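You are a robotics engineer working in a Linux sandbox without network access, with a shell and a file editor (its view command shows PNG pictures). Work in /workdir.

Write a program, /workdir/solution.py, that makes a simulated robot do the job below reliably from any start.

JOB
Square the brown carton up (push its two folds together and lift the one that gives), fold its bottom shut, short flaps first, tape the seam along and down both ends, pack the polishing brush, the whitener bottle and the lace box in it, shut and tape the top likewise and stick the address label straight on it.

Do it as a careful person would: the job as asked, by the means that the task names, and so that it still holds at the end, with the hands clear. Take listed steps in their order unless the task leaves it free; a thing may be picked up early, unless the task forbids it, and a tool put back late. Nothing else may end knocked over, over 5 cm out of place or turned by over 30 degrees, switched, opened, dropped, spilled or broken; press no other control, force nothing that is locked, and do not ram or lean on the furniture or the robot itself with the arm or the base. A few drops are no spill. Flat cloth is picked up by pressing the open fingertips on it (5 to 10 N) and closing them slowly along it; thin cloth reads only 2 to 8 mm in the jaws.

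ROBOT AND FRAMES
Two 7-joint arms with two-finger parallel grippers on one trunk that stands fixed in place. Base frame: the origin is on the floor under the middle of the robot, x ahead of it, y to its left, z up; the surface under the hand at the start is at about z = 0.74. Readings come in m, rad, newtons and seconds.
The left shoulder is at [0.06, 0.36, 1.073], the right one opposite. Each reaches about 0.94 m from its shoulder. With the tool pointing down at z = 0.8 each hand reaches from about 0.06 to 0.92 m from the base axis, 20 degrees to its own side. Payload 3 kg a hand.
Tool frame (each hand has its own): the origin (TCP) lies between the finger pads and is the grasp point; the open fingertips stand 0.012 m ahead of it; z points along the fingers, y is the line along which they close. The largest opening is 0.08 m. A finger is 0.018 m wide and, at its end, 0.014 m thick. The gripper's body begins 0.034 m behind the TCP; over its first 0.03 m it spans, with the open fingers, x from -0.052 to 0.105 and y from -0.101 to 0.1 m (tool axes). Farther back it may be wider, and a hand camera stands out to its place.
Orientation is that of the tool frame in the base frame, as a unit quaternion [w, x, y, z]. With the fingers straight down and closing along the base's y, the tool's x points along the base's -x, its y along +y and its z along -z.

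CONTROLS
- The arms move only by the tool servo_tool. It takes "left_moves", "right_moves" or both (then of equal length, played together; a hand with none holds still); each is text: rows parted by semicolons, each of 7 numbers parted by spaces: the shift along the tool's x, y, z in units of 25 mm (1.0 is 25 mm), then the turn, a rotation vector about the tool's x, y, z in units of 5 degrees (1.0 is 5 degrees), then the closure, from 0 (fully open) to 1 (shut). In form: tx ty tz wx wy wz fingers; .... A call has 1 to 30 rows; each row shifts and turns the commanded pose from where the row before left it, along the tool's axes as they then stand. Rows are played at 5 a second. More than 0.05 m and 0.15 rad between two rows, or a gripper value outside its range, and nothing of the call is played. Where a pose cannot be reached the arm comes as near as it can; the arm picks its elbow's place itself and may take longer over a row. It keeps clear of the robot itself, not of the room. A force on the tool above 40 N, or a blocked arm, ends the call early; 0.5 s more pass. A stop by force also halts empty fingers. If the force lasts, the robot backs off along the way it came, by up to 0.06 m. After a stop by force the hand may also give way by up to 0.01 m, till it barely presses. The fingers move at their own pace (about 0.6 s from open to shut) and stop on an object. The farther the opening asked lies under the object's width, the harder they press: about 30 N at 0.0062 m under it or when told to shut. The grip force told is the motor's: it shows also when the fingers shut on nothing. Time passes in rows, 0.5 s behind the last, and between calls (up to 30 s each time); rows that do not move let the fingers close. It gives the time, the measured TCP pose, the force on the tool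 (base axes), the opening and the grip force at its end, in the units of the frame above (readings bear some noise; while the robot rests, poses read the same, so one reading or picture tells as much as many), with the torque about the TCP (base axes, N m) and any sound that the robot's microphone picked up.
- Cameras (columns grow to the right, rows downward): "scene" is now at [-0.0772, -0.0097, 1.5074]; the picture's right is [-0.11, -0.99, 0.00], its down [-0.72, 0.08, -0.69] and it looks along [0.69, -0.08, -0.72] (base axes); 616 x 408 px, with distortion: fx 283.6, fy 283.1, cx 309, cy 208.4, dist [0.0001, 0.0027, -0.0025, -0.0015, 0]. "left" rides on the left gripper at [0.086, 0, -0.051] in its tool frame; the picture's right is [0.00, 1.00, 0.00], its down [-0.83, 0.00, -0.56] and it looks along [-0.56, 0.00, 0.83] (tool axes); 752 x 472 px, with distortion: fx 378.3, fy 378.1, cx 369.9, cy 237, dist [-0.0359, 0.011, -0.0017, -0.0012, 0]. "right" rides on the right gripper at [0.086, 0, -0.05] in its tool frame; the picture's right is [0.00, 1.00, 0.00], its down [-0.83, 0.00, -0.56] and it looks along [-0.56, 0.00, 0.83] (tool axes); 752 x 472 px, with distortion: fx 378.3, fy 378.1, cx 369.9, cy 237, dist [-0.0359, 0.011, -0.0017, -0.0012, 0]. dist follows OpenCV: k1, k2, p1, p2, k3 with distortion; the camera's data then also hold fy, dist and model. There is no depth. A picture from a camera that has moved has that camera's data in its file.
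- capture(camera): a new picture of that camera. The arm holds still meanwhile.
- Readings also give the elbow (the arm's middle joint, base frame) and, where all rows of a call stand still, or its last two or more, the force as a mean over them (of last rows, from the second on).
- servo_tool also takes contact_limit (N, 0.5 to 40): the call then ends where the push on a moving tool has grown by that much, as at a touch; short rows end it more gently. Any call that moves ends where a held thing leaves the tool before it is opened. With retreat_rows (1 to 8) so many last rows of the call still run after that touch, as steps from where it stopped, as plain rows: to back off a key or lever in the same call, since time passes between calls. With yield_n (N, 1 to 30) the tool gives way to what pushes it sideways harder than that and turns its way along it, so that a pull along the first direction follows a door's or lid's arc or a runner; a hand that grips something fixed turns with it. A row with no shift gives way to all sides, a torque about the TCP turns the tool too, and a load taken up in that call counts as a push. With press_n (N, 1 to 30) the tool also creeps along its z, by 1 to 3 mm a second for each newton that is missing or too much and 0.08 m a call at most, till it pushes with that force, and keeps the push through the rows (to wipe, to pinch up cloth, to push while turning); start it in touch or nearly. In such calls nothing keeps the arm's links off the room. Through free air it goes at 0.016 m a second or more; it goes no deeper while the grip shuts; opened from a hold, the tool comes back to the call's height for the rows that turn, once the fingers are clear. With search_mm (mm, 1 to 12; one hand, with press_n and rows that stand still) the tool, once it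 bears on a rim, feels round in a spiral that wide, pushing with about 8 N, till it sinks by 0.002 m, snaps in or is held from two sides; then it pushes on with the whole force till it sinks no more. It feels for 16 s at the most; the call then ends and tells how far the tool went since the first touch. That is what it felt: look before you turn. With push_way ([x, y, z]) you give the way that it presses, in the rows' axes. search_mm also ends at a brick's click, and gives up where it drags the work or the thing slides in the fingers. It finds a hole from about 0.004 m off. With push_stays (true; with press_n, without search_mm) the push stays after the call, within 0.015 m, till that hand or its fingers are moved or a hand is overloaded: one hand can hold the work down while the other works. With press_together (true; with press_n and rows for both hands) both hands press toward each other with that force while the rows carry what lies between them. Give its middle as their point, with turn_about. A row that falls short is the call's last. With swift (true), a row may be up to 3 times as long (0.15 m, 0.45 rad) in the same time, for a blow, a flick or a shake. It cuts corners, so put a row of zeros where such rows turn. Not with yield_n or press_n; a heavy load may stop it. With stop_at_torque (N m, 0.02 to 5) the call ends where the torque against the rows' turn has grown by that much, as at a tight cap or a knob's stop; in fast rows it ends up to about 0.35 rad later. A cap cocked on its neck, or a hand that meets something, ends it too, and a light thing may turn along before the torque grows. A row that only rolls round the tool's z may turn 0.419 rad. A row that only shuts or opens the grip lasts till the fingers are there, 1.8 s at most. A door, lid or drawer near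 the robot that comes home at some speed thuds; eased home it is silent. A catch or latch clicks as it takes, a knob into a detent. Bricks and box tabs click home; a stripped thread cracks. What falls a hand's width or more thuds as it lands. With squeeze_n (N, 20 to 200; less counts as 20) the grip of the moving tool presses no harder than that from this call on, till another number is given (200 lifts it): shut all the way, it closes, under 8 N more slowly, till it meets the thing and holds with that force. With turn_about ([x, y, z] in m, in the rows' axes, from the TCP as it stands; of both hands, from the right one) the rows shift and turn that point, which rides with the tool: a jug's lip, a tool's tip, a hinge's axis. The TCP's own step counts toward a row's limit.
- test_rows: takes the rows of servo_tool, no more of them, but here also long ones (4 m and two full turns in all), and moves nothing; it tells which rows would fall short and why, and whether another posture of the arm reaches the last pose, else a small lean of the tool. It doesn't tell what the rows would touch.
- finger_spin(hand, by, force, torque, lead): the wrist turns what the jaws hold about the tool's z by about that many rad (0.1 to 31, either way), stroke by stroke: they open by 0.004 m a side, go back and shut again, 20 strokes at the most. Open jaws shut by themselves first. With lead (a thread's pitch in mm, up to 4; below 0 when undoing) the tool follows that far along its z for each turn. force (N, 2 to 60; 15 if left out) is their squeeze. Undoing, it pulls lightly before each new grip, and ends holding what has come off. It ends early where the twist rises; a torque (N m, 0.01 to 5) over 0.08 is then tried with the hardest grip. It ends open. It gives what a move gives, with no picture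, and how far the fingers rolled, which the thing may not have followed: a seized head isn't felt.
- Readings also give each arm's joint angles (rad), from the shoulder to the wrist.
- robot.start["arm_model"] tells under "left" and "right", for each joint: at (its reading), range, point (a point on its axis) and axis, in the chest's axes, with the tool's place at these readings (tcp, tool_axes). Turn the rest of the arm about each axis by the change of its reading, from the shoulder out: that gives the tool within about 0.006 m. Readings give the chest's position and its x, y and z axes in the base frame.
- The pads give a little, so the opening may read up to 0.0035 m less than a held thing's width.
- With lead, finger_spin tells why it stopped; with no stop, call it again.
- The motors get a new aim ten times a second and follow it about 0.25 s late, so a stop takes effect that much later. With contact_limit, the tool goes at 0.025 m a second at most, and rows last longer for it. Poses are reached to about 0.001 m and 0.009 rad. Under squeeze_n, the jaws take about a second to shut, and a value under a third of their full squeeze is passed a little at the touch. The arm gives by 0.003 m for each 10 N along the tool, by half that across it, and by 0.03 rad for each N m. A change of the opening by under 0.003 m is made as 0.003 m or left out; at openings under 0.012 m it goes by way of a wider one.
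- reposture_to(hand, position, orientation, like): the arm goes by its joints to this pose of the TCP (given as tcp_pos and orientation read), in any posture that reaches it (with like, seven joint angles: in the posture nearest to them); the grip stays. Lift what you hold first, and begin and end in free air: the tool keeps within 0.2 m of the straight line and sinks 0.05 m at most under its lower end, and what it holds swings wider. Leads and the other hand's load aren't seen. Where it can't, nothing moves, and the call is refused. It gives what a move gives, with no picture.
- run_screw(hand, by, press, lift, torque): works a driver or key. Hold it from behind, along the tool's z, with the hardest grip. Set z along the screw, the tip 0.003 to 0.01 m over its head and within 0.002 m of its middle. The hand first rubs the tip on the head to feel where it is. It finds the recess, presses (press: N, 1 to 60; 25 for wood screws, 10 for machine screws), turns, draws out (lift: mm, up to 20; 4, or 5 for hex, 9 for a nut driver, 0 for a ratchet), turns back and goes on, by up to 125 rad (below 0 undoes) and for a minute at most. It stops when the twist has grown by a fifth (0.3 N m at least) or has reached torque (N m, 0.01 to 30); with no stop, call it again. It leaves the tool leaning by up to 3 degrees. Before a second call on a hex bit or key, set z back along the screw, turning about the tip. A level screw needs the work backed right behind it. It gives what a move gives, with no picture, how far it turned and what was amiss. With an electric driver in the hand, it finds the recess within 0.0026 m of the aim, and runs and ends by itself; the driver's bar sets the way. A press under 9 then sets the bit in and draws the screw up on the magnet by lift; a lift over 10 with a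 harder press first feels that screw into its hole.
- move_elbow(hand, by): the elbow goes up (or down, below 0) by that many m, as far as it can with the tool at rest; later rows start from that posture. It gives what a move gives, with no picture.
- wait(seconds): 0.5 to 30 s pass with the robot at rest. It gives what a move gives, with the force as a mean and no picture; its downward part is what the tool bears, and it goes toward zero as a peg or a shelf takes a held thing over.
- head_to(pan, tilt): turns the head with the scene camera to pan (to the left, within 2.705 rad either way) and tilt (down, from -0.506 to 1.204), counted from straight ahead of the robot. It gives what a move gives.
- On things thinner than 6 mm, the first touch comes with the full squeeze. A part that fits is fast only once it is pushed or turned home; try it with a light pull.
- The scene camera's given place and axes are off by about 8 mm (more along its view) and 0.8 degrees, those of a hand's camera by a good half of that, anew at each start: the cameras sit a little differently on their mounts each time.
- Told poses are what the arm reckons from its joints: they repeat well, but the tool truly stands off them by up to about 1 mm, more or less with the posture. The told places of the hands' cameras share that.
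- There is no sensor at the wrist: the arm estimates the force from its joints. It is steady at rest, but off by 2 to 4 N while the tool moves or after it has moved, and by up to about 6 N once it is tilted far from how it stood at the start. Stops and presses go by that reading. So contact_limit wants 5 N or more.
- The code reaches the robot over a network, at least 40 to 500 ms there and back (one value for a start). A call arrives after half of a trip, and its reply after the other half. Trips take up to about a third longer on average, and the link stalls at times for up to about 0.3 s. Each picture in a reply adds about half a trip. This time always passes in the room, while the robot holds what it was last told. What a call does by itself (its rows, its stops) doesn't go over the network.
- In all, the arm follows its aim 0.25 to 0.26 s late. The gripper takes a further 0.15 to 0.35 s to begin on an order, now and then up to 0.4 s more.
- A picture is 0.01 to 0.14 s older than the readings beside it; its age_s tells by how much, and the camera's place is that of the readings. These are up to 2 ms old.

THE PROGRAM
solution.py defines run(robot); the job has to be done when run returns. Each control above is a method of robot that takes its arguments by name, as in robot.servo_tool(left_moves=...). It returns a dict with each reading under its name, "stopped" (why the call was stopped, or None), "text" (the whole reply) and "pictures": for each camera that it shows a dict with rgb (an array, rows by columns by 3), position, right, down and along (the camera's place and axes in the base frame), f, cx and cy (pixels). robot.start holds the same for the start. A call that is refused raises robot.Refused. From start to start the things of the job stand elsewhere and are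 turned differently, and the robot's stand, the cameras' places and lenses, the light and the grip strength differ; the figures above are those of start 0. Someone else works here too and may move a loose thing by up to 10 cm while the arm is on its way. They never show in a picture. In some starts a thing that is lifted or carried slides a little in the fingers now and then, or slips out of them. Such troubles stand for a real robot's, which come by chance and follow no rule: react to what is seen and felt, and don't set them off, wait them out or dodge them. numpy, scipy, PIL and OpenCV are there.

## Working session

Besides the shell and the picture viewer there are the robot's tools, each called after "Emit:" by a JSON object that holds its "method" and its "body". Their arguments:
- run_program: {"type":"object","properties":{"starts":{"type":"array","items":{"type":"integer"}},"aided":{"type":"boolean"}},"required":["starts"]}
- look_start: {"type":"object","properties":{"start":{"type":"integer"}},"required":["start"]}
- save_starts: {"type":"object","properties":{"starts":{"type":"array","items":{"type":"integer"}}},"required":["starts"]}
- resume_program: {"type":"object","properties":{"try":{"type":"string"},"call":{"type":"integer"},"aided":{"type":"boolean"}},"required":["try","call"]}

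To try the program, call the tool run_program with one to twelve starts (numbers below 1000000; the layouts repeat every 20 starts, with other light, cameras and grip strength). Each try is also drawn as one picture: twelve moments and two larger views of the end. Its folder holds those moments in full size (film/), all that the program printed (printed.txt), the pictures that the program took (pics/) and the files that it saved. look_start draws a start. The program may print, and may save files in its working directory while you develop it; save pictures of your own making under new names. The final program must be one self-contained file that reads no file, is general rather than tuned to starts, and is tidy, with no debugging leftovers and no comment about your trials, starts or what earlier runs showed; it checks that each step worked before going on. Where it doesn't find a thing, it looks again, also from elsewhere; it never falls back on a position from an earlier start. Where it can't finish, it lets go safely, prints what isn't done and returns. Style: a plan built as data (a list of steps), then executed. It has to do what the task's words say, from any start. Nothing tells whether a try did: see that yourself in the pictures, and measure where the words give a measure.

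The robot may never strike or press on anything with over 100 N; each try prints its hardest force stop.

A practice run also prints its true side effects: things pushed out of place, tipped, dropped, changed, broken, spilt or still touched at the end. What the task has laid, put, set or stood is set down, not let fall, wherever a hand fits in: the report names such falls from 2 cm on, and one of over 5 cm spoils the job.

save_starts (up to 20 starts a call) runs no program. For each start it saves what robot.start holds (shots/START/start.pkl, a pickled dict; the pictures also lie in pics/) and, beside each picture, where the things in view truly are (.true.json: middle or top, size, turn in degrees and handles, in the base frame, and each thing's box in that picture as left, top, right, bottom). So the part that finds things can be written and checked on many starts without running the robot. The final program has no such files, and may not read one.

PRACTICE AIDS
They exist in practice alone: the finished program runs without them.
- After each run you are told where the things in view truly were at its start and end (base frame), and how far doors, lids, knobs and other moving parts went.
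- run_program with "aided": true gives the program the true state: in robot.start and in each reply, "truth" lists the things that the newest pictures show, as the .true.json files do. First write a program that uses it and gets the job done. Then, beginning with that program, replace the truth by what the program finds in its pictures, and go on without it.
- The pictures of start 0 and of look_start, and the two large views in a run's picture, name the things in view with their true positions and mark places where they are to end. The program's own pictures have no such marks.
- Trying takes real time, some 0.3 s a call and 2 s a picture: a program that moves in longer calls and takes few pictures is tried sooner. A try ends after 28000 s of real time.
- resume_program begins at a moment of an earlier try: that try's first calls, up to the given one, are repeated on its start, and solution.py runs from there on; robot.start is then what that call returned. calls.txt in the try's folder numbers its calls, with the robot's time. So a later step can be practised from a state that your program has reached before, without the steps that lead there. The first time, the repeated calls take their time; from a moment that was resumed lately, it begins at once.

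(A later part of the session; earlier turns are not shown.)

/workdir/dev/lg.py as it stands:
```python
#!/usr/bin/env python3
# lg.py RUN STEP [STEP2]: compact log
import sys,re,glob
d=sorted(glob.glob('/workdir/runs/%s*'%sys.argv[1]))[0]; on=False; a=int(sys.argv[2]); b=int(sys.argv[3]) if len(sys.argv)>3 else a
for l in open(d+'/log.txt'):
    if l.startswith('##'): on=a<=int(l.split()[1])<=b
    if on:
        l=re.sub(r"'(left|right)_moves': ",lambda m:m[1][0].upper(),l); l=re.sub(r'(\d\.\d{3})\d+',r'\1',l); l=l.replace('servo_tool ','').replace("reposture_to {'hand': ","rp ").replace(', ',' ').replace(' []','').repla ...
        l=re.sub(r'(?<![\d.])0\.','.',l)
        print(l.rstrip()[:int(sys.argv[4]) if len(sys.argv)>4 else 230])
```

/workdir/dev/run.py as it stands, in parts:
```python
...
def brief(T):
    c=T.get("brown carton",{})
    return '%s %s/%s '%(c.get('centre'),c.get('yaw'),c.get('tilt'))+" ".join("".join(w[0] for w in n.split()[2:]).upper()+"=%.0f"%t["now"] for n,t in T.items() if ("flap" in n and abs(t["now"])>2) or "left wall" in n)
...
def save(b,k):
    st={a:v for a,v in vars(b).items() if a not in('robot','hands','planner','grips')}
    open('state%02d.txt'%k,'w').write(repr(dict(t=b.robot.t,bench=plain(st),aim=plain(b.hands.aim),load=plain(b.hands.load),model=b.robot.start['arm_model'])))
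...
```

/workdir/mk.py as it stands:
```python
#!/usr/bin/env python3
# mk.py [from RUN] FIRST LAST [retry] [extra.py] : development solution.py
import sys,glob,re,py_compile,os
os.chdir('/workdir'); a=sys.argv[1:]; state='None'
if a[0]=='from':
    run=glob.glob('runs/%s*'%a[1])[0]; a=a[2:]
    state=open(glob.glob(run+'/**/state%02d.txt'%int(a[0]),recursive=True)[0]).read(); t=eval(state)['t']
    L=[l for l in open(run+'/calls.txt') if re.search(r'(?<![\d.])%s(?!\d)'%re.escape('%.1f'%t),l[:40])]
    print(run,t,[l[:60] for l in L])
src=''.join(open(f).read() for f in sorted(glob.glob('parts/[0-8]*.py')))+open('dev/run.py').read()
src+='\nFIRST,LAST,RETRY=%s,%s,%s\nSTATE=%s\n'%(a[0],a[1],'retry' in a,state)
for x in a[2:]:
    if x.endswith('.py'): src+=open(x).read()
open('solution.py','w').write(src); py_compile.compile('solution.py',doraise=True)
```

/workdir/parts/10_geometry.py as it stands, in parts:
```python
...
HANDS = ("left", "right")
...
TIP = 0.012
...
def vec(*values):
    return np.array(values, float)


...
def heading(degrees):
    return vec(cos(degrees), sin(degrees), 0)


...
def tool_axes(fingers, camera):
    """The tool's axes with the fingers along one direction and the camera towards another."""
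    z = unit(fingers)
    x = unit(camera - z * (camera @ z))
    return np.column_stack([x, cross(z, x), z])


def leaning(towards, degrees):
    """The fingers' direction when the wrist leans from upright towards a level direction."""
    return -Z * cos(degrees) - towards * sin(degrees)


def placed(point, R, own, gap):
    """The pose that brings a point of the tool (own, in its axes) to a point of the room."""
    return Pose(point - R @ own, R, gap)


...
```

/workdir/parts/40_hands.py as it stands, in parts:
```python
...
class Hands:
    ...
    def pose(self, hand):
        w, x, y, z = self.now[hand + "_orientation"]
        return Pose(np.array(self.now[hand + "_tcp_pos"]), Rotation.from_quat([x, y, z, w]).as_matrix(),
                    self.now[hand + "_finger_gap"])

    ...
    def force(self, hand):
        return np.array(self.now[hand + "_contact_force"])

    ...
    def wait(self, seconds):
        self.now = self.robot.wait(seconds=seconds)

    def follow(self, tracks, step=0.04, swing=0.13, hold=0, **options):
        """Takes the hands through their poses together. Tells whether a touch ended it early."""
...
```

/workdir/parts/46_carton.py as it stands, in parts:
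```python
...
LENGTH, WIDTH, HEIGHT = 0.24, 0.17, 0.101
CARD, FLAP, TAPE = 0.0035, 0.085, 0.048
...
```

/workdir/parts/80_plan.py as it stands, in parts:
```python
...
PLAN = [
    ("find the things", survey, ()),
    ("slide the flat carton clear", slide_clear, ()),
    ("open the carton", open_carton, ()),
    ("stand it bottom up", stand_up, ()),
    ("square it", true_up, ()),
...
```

```bash
cd /workdir; python3 - <<'E'
from PIL import Image
W=Image.new('RGB',(1400,472))
W.paste(Image.open('runs/043_start5/pics/260_left.png').rotate(180),(0,0))
W.paste(Image.open('runs/043_start5/pics/262_scene.png').crop((290,110,490,256)).resize((646,472),Image.LANCZOS),(754,0))
W.save('my/m.png')
E
dev/lg.py 044 9 9 260 | grep -v ' rp ' | cut -c1-150
```

```text
## 9 exp
498.5 {L10 R10} l p[.446 -.17 .874] F[-.4 2.2 .6] g60.3/0 r p[.592 -.314 .875] F[.5 -2.5 -.4] g60.1/0
500.0 {L4 R4} l p[.446 -.171 .874] F[-7.2 8.5 .8] g60.3/0 r p[.592 -.314 .876] F[7.4 -8.3 .2] g60.1/0
502.6 {L9 R9} l p[.446 -.171 .899] F[-7.3 8.4 -.9] g60.3/0 r p[.592 -.315 .901] F[7.1 -9.2 1.0] g60.1/0
502.6 capture 'scene'} [.461 -.18 .876] -135.0/90 BBF=90 FBF=90 RBF=93 LBF=94 LW=90
505.2 {L8 R8} l p[.446 -.171 .874] F[-7.9 7.9 1.0] g60.3/0 r p[.592 -.314 .877] F[4.9 -8.6 2.4] g60.1/0
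507.0 {L5 R5} l p[.435 -.159 .875] F[1.0 .7 .4] g60.3/0 r p[.603 -.325 .875] F[.0 -2.0 1.3] g60.1/0
509.7 {L10 R10} l p[.447 -.173 .872] F[-16.4 16.8 .8] g60.3/0 r p[.593 -.316 .878] F[13.4 -17.9 -.6] g60.1/0
512.2 {L9 R9} l p[.447 -.173 .897] F[-16.4 17.8 -.6] g60.3/0 r p[.592 -.316 .902] F[16.4 -17.4 -1.0] g60.1/0
512.2 capture 'scene'} [.462 -.18 .876] -135.0/90 BBF=90 FBF=90 RBF=93 LBF=94 LW=90
514.9 {L8 R8} l p[.447 -.172 .872] F[-15.2 15.9 .8] g60.3/0 r p[.592 -.316 .878] F[13.6 -18.5 1.4] g60.1/0
517.0 {L6 R6} l p[.435 -.160 .874] F[1.8 -1.0 -.6] g60.3/0 r p[.603 -.324 .874] F[-.3 -1.6 1.1] g60.1/0
519.0 {L6 R6} l p[.424 -.149 .984] F[-.3 .3 -1.9] g60.3/0 r p[.613 -.335 .984] F[-1.6 -2.9 .5] g60.1/0
```

View /workdir/my/m.png

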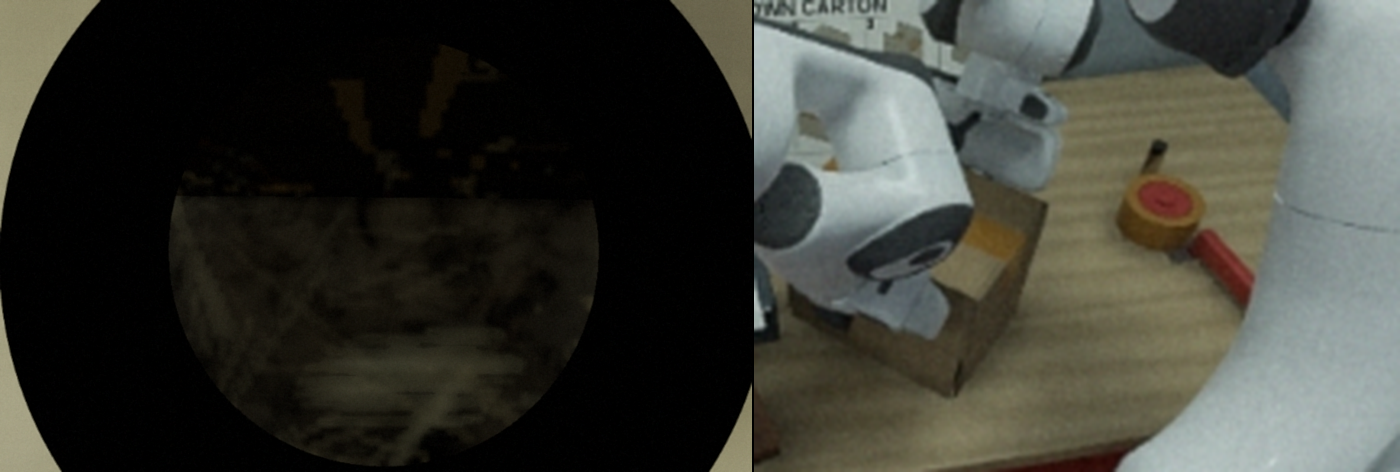

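```bash
cd /workdir; grep -n "51[01]\." runs/042_start5/calls.txt; cat > /tmp/x.py <<'E'
def exp(b):
    h=b.hands; h.aim={k:h.pose(k) for k in HANDS}; b.robot.capture(camera='scene')
    T=b.robot.T['brown carton']; c=np.array(T['centre'])*(1,1,0)+0.0868*heading(T['yaw']+90); print(c)
    def P(k,lean,z,off):
        out=heading(T['yaw']+(180 if k=='left' else 0))
        return placed(c+(LENGTH/2+CARD+off)*out+z*Z,tool_axes(leaning(out,90-lean),Z),vec(0.009*np.clip(lean/8,-1,1),0,TIP),0.06)
    def go(lean,z,off,**k): h.follow({x:[P(x,lean,z,off)] for x in HANDS},**k)
    go(35,0.96,0.02)
    for lean in (35,15,0):
        go(lean,0.89,0.015,step=0.02); go(lean,0.89,-0.005,step=0.005,hold=1)
        go(lean,0.925,-0.005,step=0.035)
        for n in range(3):
            b.robot.capture(camera='scene'); print(lean,b.robot.t,h.force('left'),h.force('right'),brief(b.robot.T)[:34]); h.wait(1)
        go(lean,0.89,-0.005,step=0.01); go(lean,0.89,0.015,step=0.01)
PLAN.insert(9,("exp",exp,()))
E
./mk.py from 042 9 10 /tmp/x.py
```

```text
215:215 511.4 s servo_tool
216:216 511.6 s capture
runs/042_start5 483.9 ['207 483.9 s reposture_to\n']
```

```bash
cd /workdir; ls; wc -l parts/*.py
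```

```text
__pycache__
dev
make.sh
mk.py
my
parts
pics
runs
shots
solution.py
start0
  108 parts/10_geometry.py
   99 parts/20_arm.py
  108 parts/30_planner.py
  188 parts/40_hands.py
  195 parts/44_views.py
  177 parts/46_carton.py
  234 parts/50_ways.py
  174 parts/60_bench.py
   59 parts/70_steps.py
  165 parts/72_square.py
  211 parts/74_shut.py
   15 parts/80_plan.py
 1733 total
```

```bash
cd /workdir; tail -120 solution.py
```

```text
              for quarter in (math.floor(carton.yaw / 90), math.floor(carton.yaw / 90) + 1)]
    places.sort(key=lambda c: math.dist(c[1:3], carton[1:3]) + 0.002 * abs(c.yaw - carton.yaw))

    def plan(place, each):
        if place.overhang(bench.edge) > -0.005 or min(c.room(bench.blocks()) for c in glide(carton, place, 3)) < 0.02:
            return 0, None
        return bench.choose(for_both(turning_ways, carton, place), each=each)

    place = best_of(places, lambda place, to_beat: plan(place, 5)[0])[1]
    if not place:
        raise Trouble("there is no room to turn the carton over")
    tracks = bench.begin(plan(place, THOROUGH))
    bench.expect(Carton(UPRIGHT, place.x, place.y, place.yaw))
    hands.play(tracks, 1, 2, step=0.02)
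    hands.play(tracks, 2, 3, step=0.004, hold=2)
    hands.play(tracks, 3, 7, step=0.012, swing=0.06, hold=1)
    bench.view()
    hands.play(tracks, 7, 11, step=0.015, swing=0.08, hold=1)
    bench.view()
    hands.play(tracks, 11, 16, step=0.015, swing=0.08, hold=1)
    bench.view()
    hands.play(tracks, 16, 17, step=0.012, swing=0.08)
    hands.play(tracks, 17, 18, step=0.004, hold=1)
    hands.play(tracks, 18, 19, step=0.005)
    hands.play(tracks, 19, step=0.02)
    if bench.locate().stance != UPRIGHT:
        raise Trouble("the carton was not turned over")

# ---------------------------------------------------------------- the plan

PLAN = [
    ("find the things", survey, ()),
    ("slide the flat carton clear", slide_clear, ()),
    ("open the carton", open_carton, ()),
    ("stand it bottom up", stand_up, ()),
    ("square it", true_up, ()),
    ("bring it within reach", move_to_work_place, (shutting_merit,)),
    ("fold the bottom's short flaps", fold_short_flaps, ()),
    ("fold the bottom's long flaps", fold_long_flaps, ()),
    ("tape the bottom", tape_seam, ()),
    ("turn the carton over", turn_over, ()),
]


# ---- development harness
import pickle,base64,time,traceback,json
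np.set_printoptions(precision=3,suppress=True,linewidth=200)
class Proxy:
    def __init__(s,r): s.r=r; s.start=r.start; s.Refused=r.Refused; s.T={}; s.log=open('log.txt','w'); s.t=r.start.get('time_s',0)
    def __getattr__(s,n):
        f=getattr(s.r,n)
        def g(**k):
            o=f(**k); s.t=o.get('time_s',s.t)
            if o.get('truth'): s.T={t['name']:t for t in o['truth']}
            extra=[l for l in o['text'].split('\n') if l and not l.startswith(("left","right","chest","head","time_s","truth"))]
            print('%.1f'%s.t,n,{a:(b.count(';')+1 if isinstance(b,str) and 'moves' in a else b) for a,b in k.items() if a not in('position','orientation','like')},*('%s p%s F%s g%.1f/%.0f'%(h[0],o.get(h+'_tcp_pos'),o.get(h+'_contact_force'),1000*o.get(h+'_finger_gap',0),o.get(h+'_grasp_force',0)) for h in HANDS if n!='capture'),str(extra)[:300] if n!='capture' else brief(s.T),file=s.log,flush=True)
            return o
        return g
def brief(T):
    c=T.get("brown carton",{})
    return '%s %s/%s '%(c.get('centre'),c.get('yaw'),c.get('tilt'))+" ".join("".join(w[0] for w in n.split()[2:]).upper()+"=%.0f"%t["now"] for n,t in T.items() if ("flap" in n and abs(t["now"])>2) or "left wall" in n)
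def cs(c): return c and '%s %.4f %.4f yaw %.1f sh %.1f fl %s'%(c.stance,c.x,c.y,c.yaw,c.shear,np.round(c.flaps))
def plain(v):
    if isinstance(v,tuple) and hasattr(v,'_fields'): return ('NT',type(v).__name__,[plain(x) for x in v])
    if isinstance(v,np.ndarray): return ('A',v.tolist())
    if isinstance(v,dict): return {k:plain(x) for k,x in v.items()}
    if isinstance(v,list): return [plain(x) for x in v]
    if isinstance(v,tuple): return ('T',[plain(x) for x in v])
    if isinstance(v,np.generic): return v.item()
    return v
def unplain(v):
    if isinstance(v,tuple): return globals()[v[1]](*map(unplain,v[2])) if v[0]=='NT' else np.array(v[1]) if v[0]=='A' else tuple(map(unplain,v[1]))
    if isinstance(v,dict): return {k:unplain(x) for k,x in v.items()}
    if isinstance(v,list): return [unplain(x) for x in v]
    return v
def save(b,k):
    st={a:v for a,v in vars(b).items() if a not in('robot','hands','planner','grips')}
    open('state%02d.txt'%k,'w').write(repr(dict(t=b.robot.t,bench=plain(st),aim=plain(b.hands.aim),load=plain(b.hands.load),model=b.robot.start['arm_model'])))
def restore(robot,S):
    robot.start['arm_model']=S['model']
    if 'left_tcp_pos' not in robot.start or 'chest position' not in robot.start: robot.start.update(robot.wait(seconds=0.5))
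    b=Bench(robot); vars(b).update(unplain(S['bench'])); b.hands.aim=unplain(S['aim'])
    b.hands.load={h:(np.array(l[0]).reshape(-1,3),np.array(l[1])) for h,l in unplain(S['load']).items()}
    return b
_View=View.__init__
def _view(self,picture,mount,balls,n=[0]):
    _View(self,picture,mount,balls); n[0]+=1
    pickle.dump(({k:(cv2.imencode('.png',v)[1] if k=='rgb' else v) for k,v in picture.items()},mount.copy(),balls),open('view%03d.pkl'%n[0],'wb'))
View.__init__=_view
def run(robot):
    robot=Proxy(robot)
    b=restore(robot,STATE) if STATE else Bench(robot)
    for k,(text,act,args) in list(enumerate(PLAN))[FIRST:LAST]:
        t0,c0=time.time(),time.process_time()
        print('##',k,text,file=robot.log,flush=True)
        try: ok=carry_out(b,text,act,args) if RETRY else (act(b,*args),True)[1]
        except Exception as e:
            ok=False; print('FAILED',k,text,repr(e)[:300],[f'{f.name}:{f.lineno}' for f in traceback.extract_tb(e.__traceback__)][1:6])
        print(k,text[:22],'t=%.0f real %.0f cpu %.0f'%(robot.t,time.time()-t0,time.process_time()-c0),cs(b.carton),'|',brief(robot.T))
        if not ok:
            robot.capture(camera='scene'); return
        save(b,k+1)

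FIRST,LAST,RETRY=9,10,False
STATE={'t': 483.9, 'bench': {'mounts': {'scene': ('A', [-0.002592423908802198, 0.0011305537005761438, -0.011732379178968291, 0.0010348833370325218, 0.013521781370750977, -3.4000895545977476e-05]), 'left': ('A', [0.0004015909395813562, -0.00045878191057820676, 0.0014392810821256888, -0.002016421590244697, 0.0010259572219043736, -0.00379626973896928]), 'right': ('A', [0.0020632472453524873, -0.00093145279691705, -0.0003347944688271648, -0.0012512582056316381, 0.0016092582732111786, 0.00017832410836149477])}, 'table': ('NT', 'Block', [('A', [0.6240000000000001, 0.029999999999998916, 0.72]), ('A', [[1.0, 0.0, 0.0], [0.0, 1.0, 0.0], [0.0, 0.0, 1.0]]), ('A', [0.34, 1.0, 0.020000000000000018])]), 'fixed': [('NT', 'Block', [('A', [1.484, 0.0, 1.25]), ('A', [[1.0, 0.0, 0.0], [0.0, 1.0, 0.0], [0.0, 0.0, 1.0]]), ('A', [0.5, 2.0, 1.25])]), ('NT', 'Block', [('A', [0.5, -1.490000000000001, 1.25]), ('A', [[1.0, 0.0, 0.0], [0.0, 1.0, 0.0], [0.0, 0.0, 1.0]]), ('A', [2.0, 0.5, 1.25])]), ('NT', 'Block', [('A', [-0.6759999999999999, -1.0200000000000011, 1.25]), ('A', [[1.0, 0.0, 0.0], [0.0, 1.0, 0.0], [0.0, 0.0, 1.0]]), ('A', [0.5, 0.5, 1.25])]), ('NT', 'Block', [('A', [0.8176192666227987, -0.2456615393940205, 0.8577357429100679]), ('A', [[0.9420360452391588, 0.08574862290312386, 0.3243690230900347], [-0.08107691578696463, 0.9963168038682364, -0.027917020905812714], [-0.3255681544571567, 0.0, 0.9455185755993168]]), ('A', [0.08, 0.215, 0.16])]), ('NT', 'Block', [('A', [0.8285722491505106, 0.4820592546327152, 0.8577357429100679]), ('A', [[0.9454611798835142, -0.011018262442298535, 0.3255483915273213], [0.010417971810021562, 0.9999392971039556, 0.003587195368663738], [-0.3255681544571567, 0.0, 0.9455185755993168]]), ('A', [0.08, 0.215, 0.16])])], 'carton': ('NT', 'Carton',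 ['bottom up', 0.5193506472263583, -0.24250172753350255, -134.40834214189243, 90.31018859822868, ('T', [89.54606785907134, 89.72145980110403, 91.33442083424389, 89.79663525418505])]), 'maybe': [('NT', 'Carton', ['bottom up', 0.5193506472263583, -0.24250172753350255, -134.40834214189243, 90.31018859822868, ('T', [89.54606785907134, 89.72145980110403, 91.33442083424389, 89.79663525418505])])], 'things': {'lace box': ('A', [0.46086990702975333, 0.12979476164292866, -2.093528439392411]), 'polishing brush': ('A', [0.3832602516812274, -0.02103677575257259, 15.949335946792203]), 'whitener bottle': ('A', [0.36885130654362336, 0.08943595993613426, -0.21221780590364575]), 'address label': ('A', [0.5206633635585521, -0.015518973962483938, 2.8743710108525833]), 'tape gun': ('A', [0.5777012691695819, -0.651345366472778, 7.612118432267061])}, 'held': {}}, 'aim': {'left': ('NT', 'Pose', [('A', [0.6411643402469739, -0.011215974693567925, 1.0183402915764852]), ('A', [[-0.06908873458049024, -0.9431742860059817, -0.3250369409331398], [-0.19609696053933645, 0.33229845954669557, -0.9225636649305711], [0.9781476007338058, -1.3877787807814457e-17, -0.20791169081775945]]), 0.0]), 'right': ('NT', 'Pose', [('A', [0.42, -0.39999999999999986, 1.1999999999999997]), ('A', [[-0.9999999999999998, 7.309196205974834e-17, -9.714996389213988e-17], [9.436184042686621e-17, 0.9999999999999998, 4.4318805588644665e-17], [-8.760911572502487e-17, 4.393519175511746e-17, -0.9999999999999999]]), 0.06])}, 'load': {'left': ('T', [('A', []), ('A', [])]), 'right': ('T', [('A', []), ('A', [])])}, 'model': {'left': {'at': [0.60528, -0.19478, 0.13404, 2.34729, 0.03246, 0.98908, 0.71977], 'range': [[-2.86234, 2.86234], [-1.72788, 1.72788], [-2.86234, 2.86234], [0.10472, 3.03687], [-2.86234, 2.86234], [-0.57596, 3.12414], [-3.64774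, 2.07694]], 'point': [[0.06, 0.36, 0.0], [0.06, 0.36, 0.0], [0.0097, 0.3948, 0.31], [0.0694, 0.3401, 0.3259], [0.3429, 0.097, 0.1832], [0.3429, 0.097, 0.1832], [0.4089, 0.039, 0.0761]], 'axis': [[0.0, 0.0, -1.0], [0.569, 0.8224, 0.0], [0.1592, -0.1102, -0.9811], [0.6716, 0.7404, 0.0259], [-0.6277, 0.5502, 0.5507], [0.6585, 0.7526, -0.0013], [0.0019, 0.0001, 1.0]], 'slides': [False, False, False, False, False, False, False], 'tcp': [0.4087, 0.039, -0.0239], 'tool_axes': [[-1.0, -0.0009, 0.0019], [-0.0009, 1.0, 0.0], [-0.0019, -0.0001, -1.0]]}, 'right': {'at': [0.01536, -0.4688, 0.08186, 2.59356, 0.04189, 1.01508, 0.06632], 'range': [[-2.86234, 2.86234], [-1.72788, 1.72788], [-2.86234, 2.86234], [0.10472, 3.03687], [-2.86234, 2.86234], [-0.57596, 3.12414], [-3.64774, 2.07694]], 'point': [[0.06, -0.36, 0.0], [0.06, -0.36, 0.0], [-0.0828, -0.3622, 0.2819], [-0.0095, -0.3543, 0.3191], [0.3593, -0.3266, 0.1868], [0.3593, -0.3266, 0.1868], [0.4472, -0.3209, 0.0799]], 'axis': [[0.0, 0.0, 1.0], [-0.0153, 0.9999, 0.0], [-0.4518, -0.0069, 0.8921], [-0.0882, 0.9954, -0.0369], [0.8482, 0.0556, -0.5268], [-0.0662, 0.9978, -0.0013], [0.001, -0.0013, -1.0]], 'slides': [False, False, False, False, False, False, False], 'tcp': [0.4473, -0.321, -0.0201], 'tool_axes': [[-1.0, 0.0001, -0.001], [0.0001, 1.0, -0.0013], [0.001, -0.0013, -1.0]]}}}
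def exp(b):
    h=b.hands; h.aim={k:h.pose(k) for k in HANDS}; b.robot.capture(camera='scene')
    T=b.robot.T['brown carton']; c=np.array(T['centre'])*(1,1,0)+0.0868*heading(T['yaw']+90); print(c)
    def P(k,lean,z,off):
        out=heading(T['yaw']+(180 if k=='left' else 0))
        return placed(c+(LENGTH/2+CARD+off)*out+z*Z,tool_axes(leaning(out,90-lean),Z),vec(0.009*np.clip(lean/8,-1,1),0,TIP),0.06)
    def go(lean,z,off,**k): h.follow({x:[P(x,lean,z,off)] for x in HANDS},**k)
    go(35,0.96,0.02)
    for lean in (35,15,0):
        go(lean,0.89,0.015,step=0.02); go(lean,0.89,-0.005,step=0.005,hold=1)
        go(lean,0.925,-0.005,step=0.035)
        for n in range(3):
            b.robot.capture(camera='scene'); print(lean,b.robot.t,h.force('left'),h.force('right'),brief(b.robot.T)[:34]); h.wait(1)
        go(lean,0.89,-0.005,step=0.01); go(lean,0.89,0.015,step=0.01)
PLAN.insert(9,("exp",exp,()))
```

Emit:
{"method": "resume_program", "body": {"try": "042_start5", "call": 216, "aided": true}}

```text
start 5: the program ran to its end; ended at 526 s after 13 calls; force stops 1, the hardest at 46 N; side effects: wj carton right is still touched; wj carton left is still touched; picture: runs/045_start5/film.png
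truly, at the start (base frame, m): brown carton middle [0.514, -0.248, 0.742], turned -89.0 degrees; polishing brush middle [0.385, -0.021, 0.759], turned -164.0 degrees; brown carton inside top [0.469, -0.249, 0.828], turned -89.0 degrees; whitener bottle middle [0.37, 0.09, 0.775], turned -24.0 degrees; lace box middle [0.462, 0.131, 0.755], turned 178.0 degrees; address label middle [0.523, -0.015, 0.815], turned -87.0 degrees; label feeder middle [0.549, -0.013, 0.777], turned -87.0 degrees; brown carton back bottom flap middle [0.423, -0.42, 0.752], turned to 0.0 degrees (shut 90.0, open 0.0); brown carton front bottom flap middle [0.42, -0.25, 0.742], turned to 0.0 degrees (shut 90.0, open 0.0); brown carton left bottom flap middle [0.423, -0.215, 0.749], turned to 0.0 degrees (shut 90.0, open 0.0); brown carton back wall middle [0.517, -0.418, 0.752], turned to 178.0 degrees (shut 90.0, open 0.0); brown carton left wall middle [0.513, -0.213, 0.749], turned to 2.0 degrees (shut 90.0, open 0.0); brown carton back top flap middle [0.61, -0.416, 0.752], turned to 0.0 degrees (shut 90.0, open 0.0); brown carton front top flap middle [0.608, -0.247, 0.742], turned to 0.0 degrees (shut 90.0, open 0.0); brown carton left top flap middle [0.603, -0.212, 0.749], turned to 0.0 degrees (shut 90.0, open 0.0); steel rod middle [0.505, 0.302, 0.762], turned 0.0 degrees
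truly, at the end (base frame, m): brown carton middle [0.312, -0.331, 0.877], turned -91.0 degrees; polishing brush middle [0.385, -0.021, 0.759], turned -164.0 degrees; brown carton inside top [0.399, -0.332, 0.921], turned -91.0 degrees; whitener bottle middle [0.37, 0.09, 0.775], turned -24.0 degrees; lace box middle [0.462, 0.131, 0.755], turned 178.0 degrees; address label middle [0.523, -0.015, 0.815], turned -87.0 degrees; brown carton right wall middle [0.398, -0.455, 0.877], turned to 89.7 degrees (shut 90.0, open 0.0); brown carton left wall middle [0.401, -0.211, 0.876], turned to 89.7 degrees (shut 90.0, open 0.0); brown carton left bottom flap middle [0.4, -0.254, 0.921], turned to 93.4 degrees (shut 90.0, open 0.0); brown carton right bottom flap middle [0.398, -0.411, 0.921], turned to 93.0 degrees (shut 90.0, open 0.0); brown carton right top flap middle [0.397, -0.454, 0.787], turned to 0.5 degrees (shut 90.0, open 0.0); brown carton left top flap middle [0.401, -0.21, 0.787], turned to -1.2 degrees (shut 90.0, open 0.0); brown carton back bottom flap middle [0.443, -0.334, 0.927], turned to 90.4 degrees (shut 90.0, open 0.0); brown carton front bottom flap middle [0.356, -0.332, 0.927], turned to 90.5 degrees (shut 90.0, open 0.0); brown carton back wall middle [0.486, -0.334, 0.877], turned to 90.3 degrees (shut 90.0, open 0.0); brown carton front top flap middle [0.313, -0.331, 0.783], turned to 0.4 degrees (shut 90.0, open 0.0)
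truly, parts that move: brown carton back bottom flap turns from 90 (shut) to 0 (open) degrees: 0 at the start, 0 to 90.4 on the way, 90.4 at the end; brown carton front bottom flap turns from 90 (shut) to 0 (open) degrees: 0 at the start, 0 to 90.5 on the way, 90.5 at the end; brown carton left bottom flap turns from 90 (shut) to 0 (open) degrees: 0 at the start, 0 to 94.2 on the way, 93.4 at the end; brown carton back wall turns from 90 (shut) to 0 (open) degrees: 178 at the start, 90.3 to 178 on the way, 90.3 at the end; brown carton left wall turns from 90 (shut) to 0 (open) degrees: 2 at the start, 2 to 89.7 on the way, 89.7 at the end; brown carton back top flap turns from 90 (shut) to 0 (open) degrees: 0 at the start, 0 to 0 on the way, 0 at the end; brown carton front top flap turns from 90 (shut) to 0 (open) degrees: 0 at the start, 0 to 1.6 on the way, 0.4 at the end; brown carton left top flap turns from 90 (shut) to 0 (open) degrees: 0 at the start, -1.3 to 0 on the way, -1.2 at the end
[ 0.4   -0.332  0.   ]
35 517.5 [0.1 6.8 2.3] [-2.3 -9.1  1.2] [0.312, -0.33, 0.876] -91.0/90 LW=
35 519.5 [-0.8  7.6  2.7] [-2.6 -7.8  3.5] [0.312, -0.33, 0.876] -91.0/90 LW=
35 521.6 [-0.8  7.6  2.7] [-2.8 -7.7  3.6] [0.312, -0.33, 0.876] -91.0/90 LW=
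FAILED 9 exp Trouble('stopped in row 3 (right hand): the force on the tool passed its limit at 46 N (the readings are from after the stop); the commanded pose is now the measured one') ['exp:1810', 'go:1803', 'follow:371']
9 exp t=525 real 13 cpu 0 bottom up 0.5194 -0.2425 yaw -134.4 sh 90.3 fl [90. 90. 91. 90.] | [0.313, -0.33, 0.876] -91.0/90 LW=90 LBF=93 RBF=93 BBF=90 FBF=90
```

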